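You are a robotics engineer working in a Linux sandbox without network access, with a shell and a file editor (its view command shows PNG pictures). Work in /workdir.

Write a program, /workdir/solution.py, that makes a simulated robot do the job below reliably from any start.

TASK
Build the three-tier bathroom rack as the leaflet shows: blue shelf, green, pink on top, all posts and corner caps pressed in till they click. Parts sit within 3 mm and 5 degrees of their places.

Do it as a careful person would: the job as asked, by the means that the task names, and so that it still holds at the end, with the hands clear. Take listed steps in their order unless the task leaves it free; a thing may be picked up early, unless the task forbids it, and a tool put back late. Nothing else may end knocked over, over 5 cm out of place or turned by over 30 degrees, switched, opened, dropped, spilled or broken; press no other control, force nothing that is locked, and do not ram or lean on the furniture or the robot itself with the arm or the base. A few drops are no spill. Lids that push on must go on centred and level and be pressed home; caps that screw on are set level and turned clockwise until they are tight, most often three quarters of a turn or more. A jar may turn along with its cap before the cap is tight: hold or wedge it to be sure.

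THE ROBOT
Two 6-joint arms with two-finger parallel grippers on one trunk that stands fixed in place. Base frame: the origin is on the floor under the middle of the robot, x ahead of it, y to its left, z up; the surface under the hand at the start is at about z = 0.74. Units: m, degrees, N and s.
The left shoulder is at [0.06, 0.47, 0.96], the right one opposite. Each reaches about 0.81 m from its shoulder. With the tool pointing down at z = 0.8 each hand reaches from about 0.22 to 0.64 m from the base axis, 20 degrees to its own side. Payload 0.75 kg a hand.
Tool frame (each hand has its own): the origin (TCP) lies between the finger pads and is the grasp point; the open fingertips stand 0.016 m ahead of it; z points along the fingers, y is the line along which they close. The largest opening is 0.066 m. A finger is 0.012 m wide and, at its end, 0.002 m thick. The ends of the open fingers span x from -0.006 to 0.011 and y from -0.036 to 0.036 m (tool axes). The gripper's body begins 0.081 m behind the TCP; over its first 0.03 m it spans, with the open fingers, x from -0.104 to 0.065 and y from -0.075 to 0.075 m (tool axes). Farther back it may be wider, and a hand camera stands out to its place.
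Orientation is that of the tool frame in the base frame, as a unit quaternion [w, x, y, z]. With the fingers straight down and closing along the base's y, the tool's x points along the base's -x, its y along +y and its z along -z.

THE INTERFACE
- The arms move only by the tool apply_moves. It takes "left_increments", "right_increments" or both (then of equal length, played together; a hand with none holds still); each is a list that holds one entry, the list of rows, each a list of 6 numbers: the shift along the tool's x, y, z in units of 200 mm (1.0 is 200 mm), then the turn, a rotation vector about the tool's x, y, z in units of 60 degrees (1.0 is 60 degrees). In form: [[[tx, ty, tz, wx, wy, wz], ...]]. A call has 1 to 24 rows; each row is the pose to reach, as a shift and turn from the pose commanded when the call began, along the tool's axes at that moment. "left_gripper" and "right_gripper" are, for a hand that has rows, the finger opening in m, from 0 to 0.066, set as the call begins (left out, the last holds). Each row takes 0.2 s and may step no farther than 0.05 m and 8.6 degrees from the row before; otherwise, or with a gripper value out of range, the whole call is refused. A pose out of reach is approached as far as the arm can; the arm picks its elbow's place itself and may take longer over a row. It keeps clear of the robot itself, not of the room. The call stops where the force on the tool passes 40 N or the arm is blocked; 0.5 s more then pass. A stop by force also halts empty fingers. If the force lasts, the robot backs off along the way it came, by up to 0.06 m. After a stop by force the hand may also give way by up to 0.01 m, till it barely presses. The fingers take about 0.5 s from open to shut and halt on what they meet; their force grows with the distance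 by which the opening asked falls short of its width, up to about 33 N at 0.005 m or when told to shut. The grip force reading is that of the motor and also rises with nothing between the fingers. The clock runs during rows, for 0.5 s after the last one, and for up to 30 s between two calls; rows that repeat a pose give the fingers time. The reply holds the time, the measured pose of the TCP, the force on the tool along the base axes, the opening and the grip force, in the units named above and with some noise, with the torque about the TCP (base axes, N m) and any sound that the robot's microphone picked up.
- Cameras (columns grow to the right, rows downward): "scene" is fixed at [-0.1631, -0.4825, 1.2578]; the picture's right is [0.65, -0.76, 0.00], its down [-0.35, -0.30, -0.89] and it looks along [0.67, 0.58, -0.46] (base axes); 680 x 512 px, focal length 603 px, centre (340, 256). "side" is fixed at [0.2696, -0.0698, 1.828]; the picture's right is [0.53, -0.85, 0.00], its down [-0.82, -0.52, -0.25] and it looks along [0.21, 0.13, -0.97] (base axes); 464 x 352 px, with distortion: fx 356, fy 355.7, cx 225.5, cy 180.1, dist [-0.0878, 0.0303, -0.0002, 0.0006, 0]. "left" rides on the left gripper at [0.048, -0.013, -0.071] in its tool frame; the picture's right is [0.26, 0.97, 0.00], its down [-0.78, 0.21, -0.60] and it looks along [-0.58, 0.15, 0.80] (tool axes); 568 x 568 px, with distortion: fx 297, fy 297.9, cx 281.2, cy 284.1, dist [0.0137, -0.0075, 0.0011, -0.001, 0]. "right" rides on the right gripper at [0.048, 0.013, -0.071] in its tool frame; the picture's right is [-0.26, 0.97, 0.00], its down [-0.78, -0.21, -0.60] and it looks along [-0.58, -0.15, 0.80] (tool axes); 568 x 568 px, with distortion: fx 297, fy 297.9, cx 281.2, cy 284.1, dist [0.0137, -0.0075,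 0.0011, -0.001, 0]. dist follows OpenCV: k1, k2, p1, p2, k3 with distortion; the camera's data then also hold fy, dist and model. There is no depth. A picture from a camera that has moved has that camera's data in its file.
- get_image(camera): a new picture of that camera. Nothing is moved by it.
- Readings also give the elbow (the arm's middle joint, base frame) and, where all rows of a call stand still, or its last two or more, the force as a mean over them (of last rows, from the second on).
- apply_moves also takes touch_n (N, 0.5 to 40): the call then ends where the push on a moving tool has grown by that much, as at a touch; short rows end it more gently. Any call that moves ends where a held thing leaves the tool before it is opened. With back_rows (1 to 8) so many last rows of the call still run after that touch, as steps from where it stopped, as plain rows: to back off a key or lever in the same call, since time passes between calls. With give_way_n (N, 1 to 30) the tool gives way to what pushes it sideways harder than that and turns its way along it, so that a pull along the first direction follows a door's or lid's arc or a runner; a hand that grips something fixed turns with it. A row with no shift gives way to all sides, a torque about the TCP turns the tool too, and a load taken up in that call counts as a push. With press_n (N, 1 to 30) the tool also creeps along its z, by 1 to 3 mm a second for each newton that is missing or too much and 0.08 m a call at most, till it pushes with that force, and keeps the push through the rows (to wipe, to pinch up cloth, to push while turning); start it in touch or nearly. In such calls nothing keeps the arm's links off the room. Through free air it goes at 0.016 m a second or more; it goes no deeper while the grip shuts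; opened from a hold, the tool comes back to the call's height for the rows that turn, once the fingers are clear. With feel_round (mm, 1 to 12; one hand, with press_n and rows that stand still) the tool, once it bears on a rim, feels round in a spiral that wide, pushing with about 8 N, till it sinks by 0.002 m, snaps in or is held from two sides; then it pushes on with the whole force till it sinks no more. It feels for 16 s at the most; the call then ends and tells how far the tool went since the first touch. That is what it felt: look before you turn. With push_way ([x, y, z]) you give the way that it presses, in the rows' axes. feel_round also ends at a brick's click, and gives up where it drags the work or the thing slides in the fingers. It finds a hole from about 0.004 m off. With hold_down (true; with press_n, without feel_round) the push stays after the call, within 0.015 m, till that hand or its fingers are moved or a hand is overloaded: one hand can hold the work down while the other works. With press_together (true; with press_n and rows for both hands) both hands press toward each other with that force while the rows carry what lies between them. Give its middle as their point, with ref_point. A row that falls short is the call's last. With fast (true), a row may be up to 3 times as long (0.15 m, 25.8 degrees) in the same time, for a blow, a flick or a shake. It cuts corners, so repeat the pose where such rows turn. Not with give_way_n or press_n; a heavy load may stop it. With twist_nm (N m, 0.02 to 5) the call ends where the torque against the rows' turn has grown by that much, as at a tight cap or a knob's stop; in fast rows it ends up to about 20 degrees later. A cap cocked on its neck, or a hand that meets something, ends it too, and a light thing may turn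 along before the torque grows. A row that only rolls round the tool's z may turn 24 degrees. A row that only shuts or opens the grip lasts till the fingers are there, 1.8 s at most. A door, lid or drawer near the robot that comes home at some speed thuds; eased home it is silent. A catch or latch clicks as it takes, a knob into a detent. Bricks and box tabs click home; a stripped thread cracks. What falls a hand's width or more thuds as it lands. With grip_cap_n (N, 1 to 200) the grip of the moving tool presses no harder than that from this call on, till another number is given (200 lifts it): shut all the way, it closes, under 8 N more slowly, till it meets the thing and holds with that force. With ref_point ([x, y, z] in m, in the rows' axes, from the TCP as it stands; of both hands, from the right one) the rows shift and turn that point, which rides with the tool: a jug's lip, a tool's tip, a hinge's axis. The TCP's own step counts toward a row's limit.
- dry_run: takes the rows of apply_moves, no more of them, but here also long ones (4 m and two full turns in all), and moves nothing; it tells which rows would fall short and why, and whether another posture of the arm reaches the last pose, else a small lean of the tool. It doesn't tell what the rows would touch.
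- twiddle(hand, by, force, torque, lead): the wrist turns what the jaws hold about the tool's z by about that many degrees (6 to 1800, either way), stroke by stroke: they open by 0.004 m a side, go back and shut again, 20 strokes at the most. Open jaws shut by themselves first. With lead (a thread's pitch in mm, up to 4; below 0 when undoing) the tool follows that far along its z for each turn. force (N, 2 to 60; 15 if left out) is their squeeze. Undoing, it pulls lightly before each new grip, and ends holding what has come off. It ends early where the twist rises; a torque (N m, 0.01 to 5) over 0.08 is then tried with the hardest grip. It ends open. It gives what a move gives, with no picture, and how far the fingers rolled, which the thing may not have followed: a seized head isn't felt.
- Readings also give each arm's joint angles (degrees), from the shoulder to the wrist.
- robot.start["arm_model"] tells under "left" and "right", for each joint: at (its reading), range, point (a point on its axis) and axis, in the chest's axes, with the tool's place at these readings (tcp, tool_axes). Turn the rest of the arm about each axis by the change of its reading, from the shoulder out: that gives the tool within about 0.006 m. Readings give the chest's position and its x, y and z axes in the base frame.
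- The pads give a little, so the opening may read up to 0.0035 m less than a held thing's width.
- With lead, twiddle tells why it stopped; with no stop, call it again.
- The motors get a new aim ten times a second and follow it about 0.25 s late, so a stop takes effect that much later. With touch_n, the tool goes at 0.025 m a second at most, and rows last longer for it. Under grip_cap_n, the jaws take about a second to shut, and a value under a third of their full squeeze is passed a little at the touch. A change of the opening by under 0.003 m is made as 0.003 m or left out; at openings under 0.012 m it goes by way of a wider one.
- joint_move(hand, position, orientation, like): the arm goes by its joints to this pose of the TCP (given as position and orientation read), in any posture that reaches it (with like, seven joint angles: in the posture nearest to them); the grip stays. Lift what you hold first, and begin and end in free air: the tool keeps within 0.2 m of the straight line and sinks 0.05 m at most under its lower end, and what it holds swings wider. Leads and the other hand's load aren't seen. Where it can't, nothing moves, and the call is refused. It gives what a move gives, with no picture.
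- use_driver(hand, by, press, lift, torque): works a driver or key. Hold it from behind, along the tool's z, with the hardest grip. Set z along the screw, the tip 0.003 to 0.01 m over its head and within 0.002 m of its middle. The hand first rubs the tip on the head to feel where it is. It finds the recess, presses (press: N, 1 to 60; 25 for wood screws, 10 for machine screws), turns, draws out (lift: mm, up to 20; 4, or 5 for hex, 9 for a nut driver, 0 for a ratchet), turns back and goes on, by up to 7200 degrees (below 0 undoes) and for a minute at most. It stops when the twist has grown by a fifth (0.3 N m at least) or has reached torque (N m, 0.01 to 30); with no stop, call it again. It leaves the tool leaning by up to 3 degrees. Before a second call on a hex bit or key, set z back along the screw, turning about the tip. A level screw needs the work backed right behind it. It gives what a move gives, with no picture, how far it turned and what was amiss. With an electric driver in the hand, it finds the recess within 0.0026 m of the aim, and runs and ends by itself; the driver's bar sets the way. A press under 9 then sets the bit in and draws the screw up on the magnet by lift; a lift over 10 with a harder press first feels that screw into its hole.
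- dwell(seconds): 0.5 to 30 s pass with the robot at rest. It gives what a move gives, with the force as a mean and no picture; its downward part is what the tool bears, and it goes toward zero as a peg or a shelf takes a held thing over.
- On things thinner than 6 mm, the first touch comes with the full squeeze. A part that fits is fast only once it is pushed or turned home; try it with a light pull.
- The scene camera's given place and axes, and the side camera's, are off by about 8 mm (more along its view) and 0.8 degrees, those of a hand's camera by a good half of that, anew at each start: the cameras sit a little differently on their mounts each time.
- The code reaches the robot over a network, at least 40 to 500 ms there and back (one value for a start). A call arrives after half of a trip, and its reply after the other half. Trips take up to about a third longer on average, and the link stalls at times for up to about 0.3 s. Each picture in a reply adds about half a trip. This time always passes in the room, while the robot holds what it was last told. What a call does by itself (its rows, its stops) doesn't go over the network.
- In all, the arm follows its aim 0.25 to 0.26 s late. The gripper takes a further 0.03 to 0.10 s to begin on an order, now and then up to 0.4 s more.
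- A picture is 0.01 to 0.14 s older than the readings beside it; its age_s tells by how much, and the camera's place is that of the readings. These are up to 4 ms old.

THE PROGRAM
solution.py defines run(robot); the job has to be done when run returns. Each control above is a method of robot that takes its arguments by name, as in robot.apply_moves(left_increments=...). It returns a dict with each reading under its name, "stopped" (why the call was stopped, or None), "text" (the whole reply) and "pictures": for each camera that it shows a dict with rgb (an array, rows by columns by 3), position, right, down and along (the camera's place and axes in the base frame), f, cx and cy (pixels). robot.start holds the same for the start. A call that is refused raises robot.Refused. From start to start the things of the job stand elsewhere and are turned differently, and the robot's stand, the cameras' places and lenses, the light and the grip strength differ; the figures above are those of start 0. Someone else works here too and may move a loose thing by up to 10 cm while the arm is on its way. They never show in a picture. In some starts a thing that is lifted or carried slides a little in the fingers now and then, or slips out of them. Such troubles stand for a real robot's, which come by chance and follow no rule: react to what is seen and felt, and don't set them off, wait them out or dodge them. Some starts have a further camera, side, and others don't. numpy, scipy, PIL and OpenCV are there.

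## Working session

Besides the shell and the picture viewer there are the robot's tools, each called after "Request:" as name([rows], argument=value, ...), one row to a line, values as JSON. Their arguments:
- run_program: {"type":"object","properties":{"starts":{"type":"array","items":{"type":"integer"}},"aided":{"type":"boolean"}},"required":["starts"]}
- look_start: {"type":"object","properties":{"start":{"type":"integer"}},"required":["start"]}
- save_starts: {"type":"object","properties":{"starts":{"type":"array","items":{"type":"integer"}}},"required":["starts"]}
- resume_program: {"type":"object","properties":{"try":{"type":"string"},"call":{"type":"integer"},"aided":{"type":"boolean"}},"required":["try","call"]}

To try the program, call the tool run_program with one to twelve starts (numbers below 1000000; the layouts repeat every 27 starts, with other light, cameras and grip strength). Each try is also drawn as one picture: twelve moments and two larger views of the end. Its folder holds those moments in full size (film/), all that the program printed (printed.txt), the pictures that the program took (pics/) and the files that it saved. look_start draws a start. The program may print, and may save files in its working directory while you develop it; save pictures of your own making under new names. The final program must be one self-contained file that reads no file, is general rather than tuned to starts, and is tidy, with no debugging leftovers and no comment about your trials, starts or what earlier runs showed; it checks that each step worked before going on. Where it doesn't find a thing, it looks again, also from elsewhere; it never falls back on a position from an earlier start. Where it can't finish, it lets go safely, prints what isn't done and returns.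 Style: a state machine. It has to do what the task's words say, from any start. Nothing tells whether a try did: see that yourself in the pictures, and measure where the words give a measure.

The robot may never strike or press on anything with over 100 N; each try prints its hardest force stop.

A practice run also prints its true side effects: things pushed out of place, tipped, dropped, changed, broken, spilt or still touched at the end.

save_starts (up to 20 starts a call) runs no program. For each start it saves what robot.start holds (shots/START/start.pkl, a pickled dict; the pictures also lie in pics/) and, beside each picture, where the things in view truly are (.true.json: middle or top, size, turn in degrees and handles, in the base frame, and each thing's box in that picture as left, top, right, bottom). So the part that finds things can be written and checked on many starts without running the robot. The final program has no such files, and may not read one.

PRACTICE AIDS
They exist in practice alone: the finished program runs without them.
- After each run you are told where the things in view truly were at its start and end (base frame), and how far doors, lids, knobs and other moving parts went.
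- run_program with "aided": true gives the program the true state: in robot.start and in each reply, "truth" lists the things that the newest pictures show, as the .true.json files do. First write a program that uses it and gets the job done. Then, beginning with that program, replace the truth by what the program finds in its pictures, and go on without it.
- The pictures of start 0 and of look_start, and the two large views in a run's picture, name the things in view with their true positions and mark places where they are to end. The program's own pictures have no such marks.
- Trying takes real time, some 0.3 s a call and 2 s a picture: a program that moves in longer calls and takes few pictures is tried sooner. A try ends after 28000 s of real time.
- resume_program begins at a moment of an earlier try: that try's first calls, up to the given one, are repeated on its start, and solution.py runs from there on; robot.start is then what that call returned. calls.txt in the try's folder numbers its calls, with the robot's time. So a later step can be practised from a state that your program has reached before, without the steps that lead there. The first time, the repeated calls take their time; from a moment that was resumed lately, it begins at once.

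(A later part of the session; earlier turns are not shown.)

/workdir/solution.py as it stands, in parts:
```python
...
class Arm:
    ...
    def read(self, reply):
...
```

View /workdir/v/m.jpg

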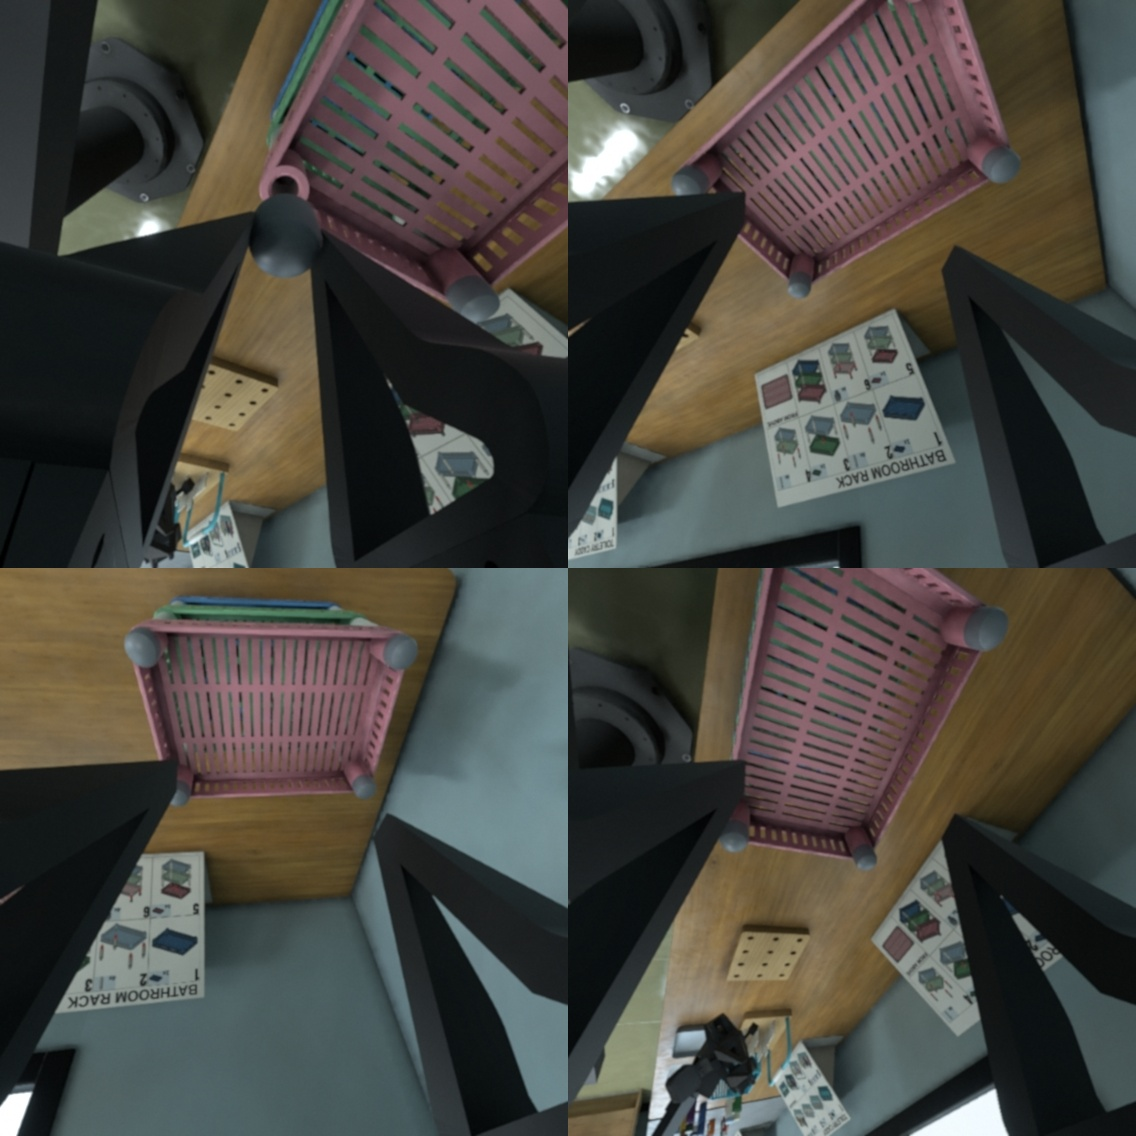

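Request:
run_program(starts=[820,824,833,838,845])

```text
start 820: the program ran to its end; ended at 1428 s after 730 calls; force stops 0; side effects: none; picture: runs/061_start820/film.png
truly, at the start (base frame, m): blue shelf middle [0.439, 0.185, 0.761], turned 25.0 degrees; green shelf middle [0.338, 0.526, 0.757], turned -88.0 degrees; pink shelf middle [0.64, 0.446, 0.757], turned -4.0 degrees; rack post middle [0.506, -0.059, 0.795], turned 89.0 degrees; rack post middle [0.505, -0.111, 0.795], turned 89.0 degrees; rack post middle [0.504, -0.163, 0.795], turned 89.0 degrees; rack post middle [0.503, -0.215, 0.795], turned 89.0 degrees; rack post middle [0.448, -0.058, 0.795], turned 89.0 degrees; rack post middle [0.447, -0.11, 0.795], turned 89.0 degrees; rack post middle [0.446, -0.162, 0.795], turned 89.0 degrees; rack post middle [0.445, -0.214, 0.795], turned 89.0 degrees; corner cap middle [0.289, -0.03, 0.751], turned 111.0 degrees; corner cap middle [0.35, -0.123, 0.751], turned 44.0 degrees; corner cap middle [0.572, -0.08, 0.751], turned 78.0 degrees; corner cap middle [0.596, -0.007, 0.751], turned 6.0 degrees; post stand middle [0.446, -0.136, 0.751], turned -91.0 degrees
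truly, at the end (base frame, m): blue shelf middle [0.378, 0.247, 0.761], turned -89.0 degrees; green shelf middle [0.378, 0.246, 0.865], turned -89.0 degrees; pink shelf middle [0.378, 0.246, 0.965], turned 91.0 degrees; rack post middle [0.32, 0.151, 0.915], turned 135.0 degrees; rack post middle [0.318, 0.339, 0.915], turned 31.0 degrees; rack post middle [0.318, 0.34, 0.815], turned -87.0 degrees; rack post middle [0.436, 0.342, 0.815], turned -41.0 degrees; rack post middle [0.436, 0.341, 0.915], turned 2.0 degrees; rack post middle [0.438, 0.153, 0.915], turned 25.0 degrees; rack post middle [0.321, 0.152, 0.815], turned 19.0 degrees; rack post middle [0.439, 0.154, 0.815], turned 76.0 degrees; corner cap middle [0.438, 0.153, 0.984], turned -135.0 degrees; corner cap middle [0.435, 0.341, 0.984], turned 72.0 degrees; corner cap middle [0.317, 0.339, 0.984], turned -98.0 degrees; corner cap middle [0.32, 0.151, 0.984], turned -18.0 degrees; short divider middle [0.485, -0.545, 0.783], turned -90.0 degrees
fetch_pin: the right hand shut to 0.0 mm on a cap
The rack is built.

start 824: the program ran to its end; ended at 1399 s after 754 calls; force stops 0; side effects: none; picture: runs/061_start824/film.png
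truly, at the start (base frame, m): blue shelf middle [0.53, 0.143, 0.761], turned 177.0 degrees; green shelf middle [0.392, 0.425, 0.757], turned -77.0 degrees; pink shelf middle [0.651, 0.49, 0.757], turned 94.0 degrees; rack post middle [0.661, -0.183, 0.795], turned 69.0 degrees; rack post middle [0.643, -0.231, 0.795], turned 69.0 degrees; rack post middle [0.625, -0.28, 0.795], turned 69.0 degrees; rack post middle [0.607, -0.329, 0.795], turned 69.0 degrees; rack post middle [0.607, -0.162, 0.795], turned 69.0 degrees; rack post middle [0.589, -0.211, 0.795], turned 69.0 degrees; rack post middle [0.57, -0.26, 0.795], turned 69.0 degrees; rack post middle [0.552, -0.308, 0.795], turned 69.0 degrees; corner cap middle [0.319, -0.086, 0.751], turned 16.0 degrees; corner cap middle [0.479, 0.015, 0.751], turned 23.0 degrees; corner cap middle [0.49, -0.194, 0.751], turned -27.0 degrees; corner cap middle [0.43, -0.33, 0.751], turned -21.0 degrees; grey dish middle [0.363, -0.66, 0.751], turned -90.0 degrees
truly, at the end (base frame, m): blue shelf middle [0.379, 0.202, 0.761], turned -170.0 degrees; green shelf middle [0.379, 0.202, 0.865], turned -170.0 degrees; pink shelf middle [0.378, 0.202, 0.965], turned 10.0 degrees; rack post middle [0.481, 0.16, 0.915], turned 32.0 degrees; rack post middle [0.276, 0.244, 0.915], turned -57.0 degrees; rack post middle [0.482, 0.16, 0.815], turned -45.0 degrees; rack post middle [0.276, 0.244, 0.815], turned 31.0 degrees; rack post middle [0.296, 0.128, 0.915], turned -73.0 degrees; rack post middle [0.461, 0.276, 0.915], turned -42.0 degrees; rack post middle [0.297, 0.128, 0.815], turned 152.0 degrees; rack post middle [0.461, 0.276, 0.815], turned -59.0 degrees; corner cap middle [0.275, 0.244, 0.984], turned -19.0 degrees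; corner cap middle [0.296, 0.128, 0.984], turned 88.0 degrees; corner cap middle [0.461, 0.277, 0.984], turned -144.0 degrees; corner cap middle [0.481, 0.16, 0.984], turned -141.0 degrees; short divider middle [0.485, -0.645, 0.783], turned -90.0 degrees
move_shelf: the blue shelf is not where it was
The rack is built.

start 833: the program ran to its end; ended at 1544 s after 743 calls; force stops 0; side effects: none; picture: runs/061_start833/film.png
truly, at the start (base frame, m): blue shelf middle [0.56, 0.136, 0.761], turned 78.0 degrees; green shelf middle [0.365, 0.441, 0.757], turned -108.0 degrees; pink shelf middle [0.563, 0.418, 0.757], turned -92.0 degrees; rack post middle [0.452, -0.099, 0.795], turned 77.0 degrees; rack post middle [0.44, -0.149, 0.795], turned 77.0 degrees; rack post middle [0.429, -0.2, 0.795], turned 77.0 degrees; rack post middle [0.417, -0.251, 0.795], turned 77.0 degrees; rack post middle [0.396, -0.086, 0.795], turned 77.0 degrees; rack post middle [0.384, -0.136, 0.795], turned 77.0 degrees; rack post middle [0.372, -0.187, 0.795], turned 77.0 degrees; rack post middle [0.36, -0.238, 0.795], turned 77.0 degrees; corner cap middle [0.475, -0.349, 0.751], turned -152.0 degrees; corner cap middle [0.637, -0.091, 0.751], turned -108.0 degrees; corner cap middle [0.413, -0.318, 0.751], turned -67.0 degrees; corner cap middle [0.285, 0.026, 0.751], turned -38.0 degrees; post stand middle [0.378, -0.162, 0.751], turned -103.0 degrees
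truly, at the end (base frame, m): blue shelf middle [0.373, 0.23, 0.761], turned 179.0 degrees; green shelf middle [0.373, 0.23, 0.865], turned 179.0 degrees; pink shelf middle [0.373, 0.23, 0.965], turned 179.0 degrees; rack post middle [0.466, 0.168, 0.815], turned -19.0 degrees; rack post middle [0.281, 0.291, 0.815], turned 100.0 degrees; rack post middle [0.278, 0.173, 0.915], turned -95.0 degrees; rack post middle [0.466, 0.168, 0.915], turned -49.0 degrees; rack post middle [0.278, 0.173, 0.815], turned 108.0 degrees; rack post middle [0.469, 0.286, 0.815], turned -79.0 degrees; rack post middle [0.281, 0.291, 0.915], turned -34.0 degrees; rack post middle [0.469, 0.286, 0.915], turned -124.0 degrees; corner cap middle [0.469, 0.287, 0.984], turned -17.0 degrees; corner cap middle [0.281, 0.291, 0.984], turned -16.0 degrees; corner cap middle [0.466, 0.169, 0.984], turned -166.0 degrees; corner cap middle [0.278, 0.173, 0.984], turned 89.0 degrees; short divider middle [0.485, -0.645, 0.783], turned -90.0 degrees
move_shelf: the blue shelf is not where it was
move_shelf: the left arm was stopped: stopped in row 9 (left hand): the held thing left the tool; the commanded pose is now the measured one
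The rack is built.

start 838: the program ran to its end; ended at 1215 s after 657 calls; force stops 0; side effects: none; picture: runs/061_start838/film.png
truly, at the start (base frame, m): blue shelf middle [0.537, 0.255, 0.761], turned 1.0 degrees; green shelf middle [0.41, 0.531, 0.757], turned -60.0 degrees; pink shelf middle [0.637, 0.533, 0.757], turned -87.0 degrees; rack post middle [0.497, 0.023, 0.795], turned 89.0 degrees; rack post middle [0.496, -0.029, 0.795], turned 89.0 degrees; rack post middle [0.495, -0.081, 0.795], turned 89.0 degrees; rack post middle [0.495, -0.133, 0.795], turned 89.0 degrees; rack post middle [0.439, 0.023, 0.795], turned 89.0 degrees; rack post middle [0.438, -0.029, 0.795], turned 89.0 degrees; rack post middle [0.437, -0.081, 0.795], turned 89.0 degrees; rack post middle [0.437, -0.133, 0.795], turned 89.0 degrees; corner cap middle [0.635, 0.062, 0.751], turned -60.0 degrees; corner cap middle [0.402, -0.22, 0.751], turned -43.0 degrees; corner cap middle [0.628, -0.105, 0.751], turned 55.0 degrees; corner cap middle [0.316, -0.138, 0.751], turned 16.0 degrees; post stand middle [0.438, -0.055, 0.751], turned -91.0 degrees
truly, at the end (base frame, m): blue shelf middle [0.39, 0.274, 0.761], turned 0.0 degrees; green shelf middle [0.39, 0.274, 0.865], turned 180.0 degrees; pink shelf middle [0.389, 0.274, 0.965], turned 180.0 degrees; rack post middle [0.483, 0.214, 0.915], turned -30.0 degrees; rack post middle [0.295, 0.215, 0.915], turned -149.0 degrees; rack post middle [0.296, 0.333, 0.915], turned 75.0 degrees; rack post middle [0.296, 0.333, 0.815], turned -43.0 degrees; rack post middle [0.484, 0.332, 0.815], turned 73.0 degrees; rack post middle [0.484, 0.332, 0.915], turned -45.0 degrees; rack post middle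 [0.483, 0.214, 0.815], turned 121.0 degrees; rack post middle [0.295, 0.215, 0.815], turned -45.0 degrees; corner cap middle [0.296, 0.333, 0.984], turned -23.0 degrees; corner cap middle [0.484, 0.332, 0.984], turned -165.0 degrees; corner cap middle [0.295, 0.215, 0.984], turned 26.0 degrees; corner cap middle [0.483, 0.214, 0.984], turned -165.0 degrees; short divider middle [0.485, -0.545, 0.783], turned -90.0 degrees
The rack is built.

start 845: the program ran to its end; ended at 1414 s after 706 calls; force stops 0; side effects: none; picture: runs/061_start845/film.png
truly, at the start (base frame, m): blue shelf middle [0.417, 0.197, 0.761], turned 151.0 degrees; green shelf middle [0.383, 0.44, 0.757], turned -101.0 degrees; pink shelf middle [0.632, 0.466, 0.757], turned 115.0 degrees; rack post middle [0.526, -0.012, 0.795], turned 90.0 degrees; rack post middle [0.526, -0.064, 0.795], turned 90.0 degrees; rack post middle [0.526, -0.116, 0.795], turned 90.0 degrees; rack post middle [0.526, -0.168, 0.795], turned 90.0 degrees; rack post middle [0.468, -0.012, 0.795], turned 90.0 degrees; rack post middle [0.468, -0.064, 0.795], turned 90.0 degrees; rack post middle [0.468, -0.116, 0.795], turned 90.0 degrees; rack post middle [0.468, -0.168, 0.795], turned 90.0 degrees; corner cap middle [0.342, -0.097, 0.751], turned 174.0 degrees; corner cap middle [0.312, -0.185, 0.751], turned -176.0 degrees; corner cap middle [0.581, -0.015, 0.751], turned -71.0 degrees; corner cap middle [0.577, -0.153, 0.751], turned -17.0 degrees; post stand middle [0.468, -0.09, 0.751], turned -90.0 degrees
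truly, at the end (base frame, m): blue shelf middle [0.372, 0.217, 0.761], turned -179.0 degrees; green shelf middle [0.372, 0.217, 0.865], turned -179.0 degrees; pink shelf middle [0.372, 0.217, 0.965], turned 1.0 degrees; rack post middle [0.277, 0.275, 0.915], turned 31.0 degrees; rack post middle [0.467, 0.159, 0.915], turned -72.0 degrees; rack post middle [0.277, 0.275, 0.815], turned -59.0 degrees; rack post middle [0.467, 0.159, 0.815], turned -105.0 degrees; rack post middle [0.465, 0.277, 0.915], turned 136.0 degrees; rack post middle [0.279, 0.157, 0.915], turned -11.0 degrees; rack post middle [0.465, 0.277, 0.815], turned -133.0 degrees; rack post middle [0.279, 0.157, 0.815], turned -118.0 degrees; corner cap middle [0.279, 0.157, 0.984], turned 76.0 degrees; corner cap middle [0.467, 0.159, 0.984], turned -162.0 degrees; corner cap middle [0.465, 0.277, 0.984], turned -76.0 degrees; corner cap middle [0.277, 0.275, 0.984], turned -67.0 degrees; short divider middle [0.485, -0.545, 0.783], turned -90.0 degrees
move_shelf: the blue shelf is not where it was
The rack is built.
```

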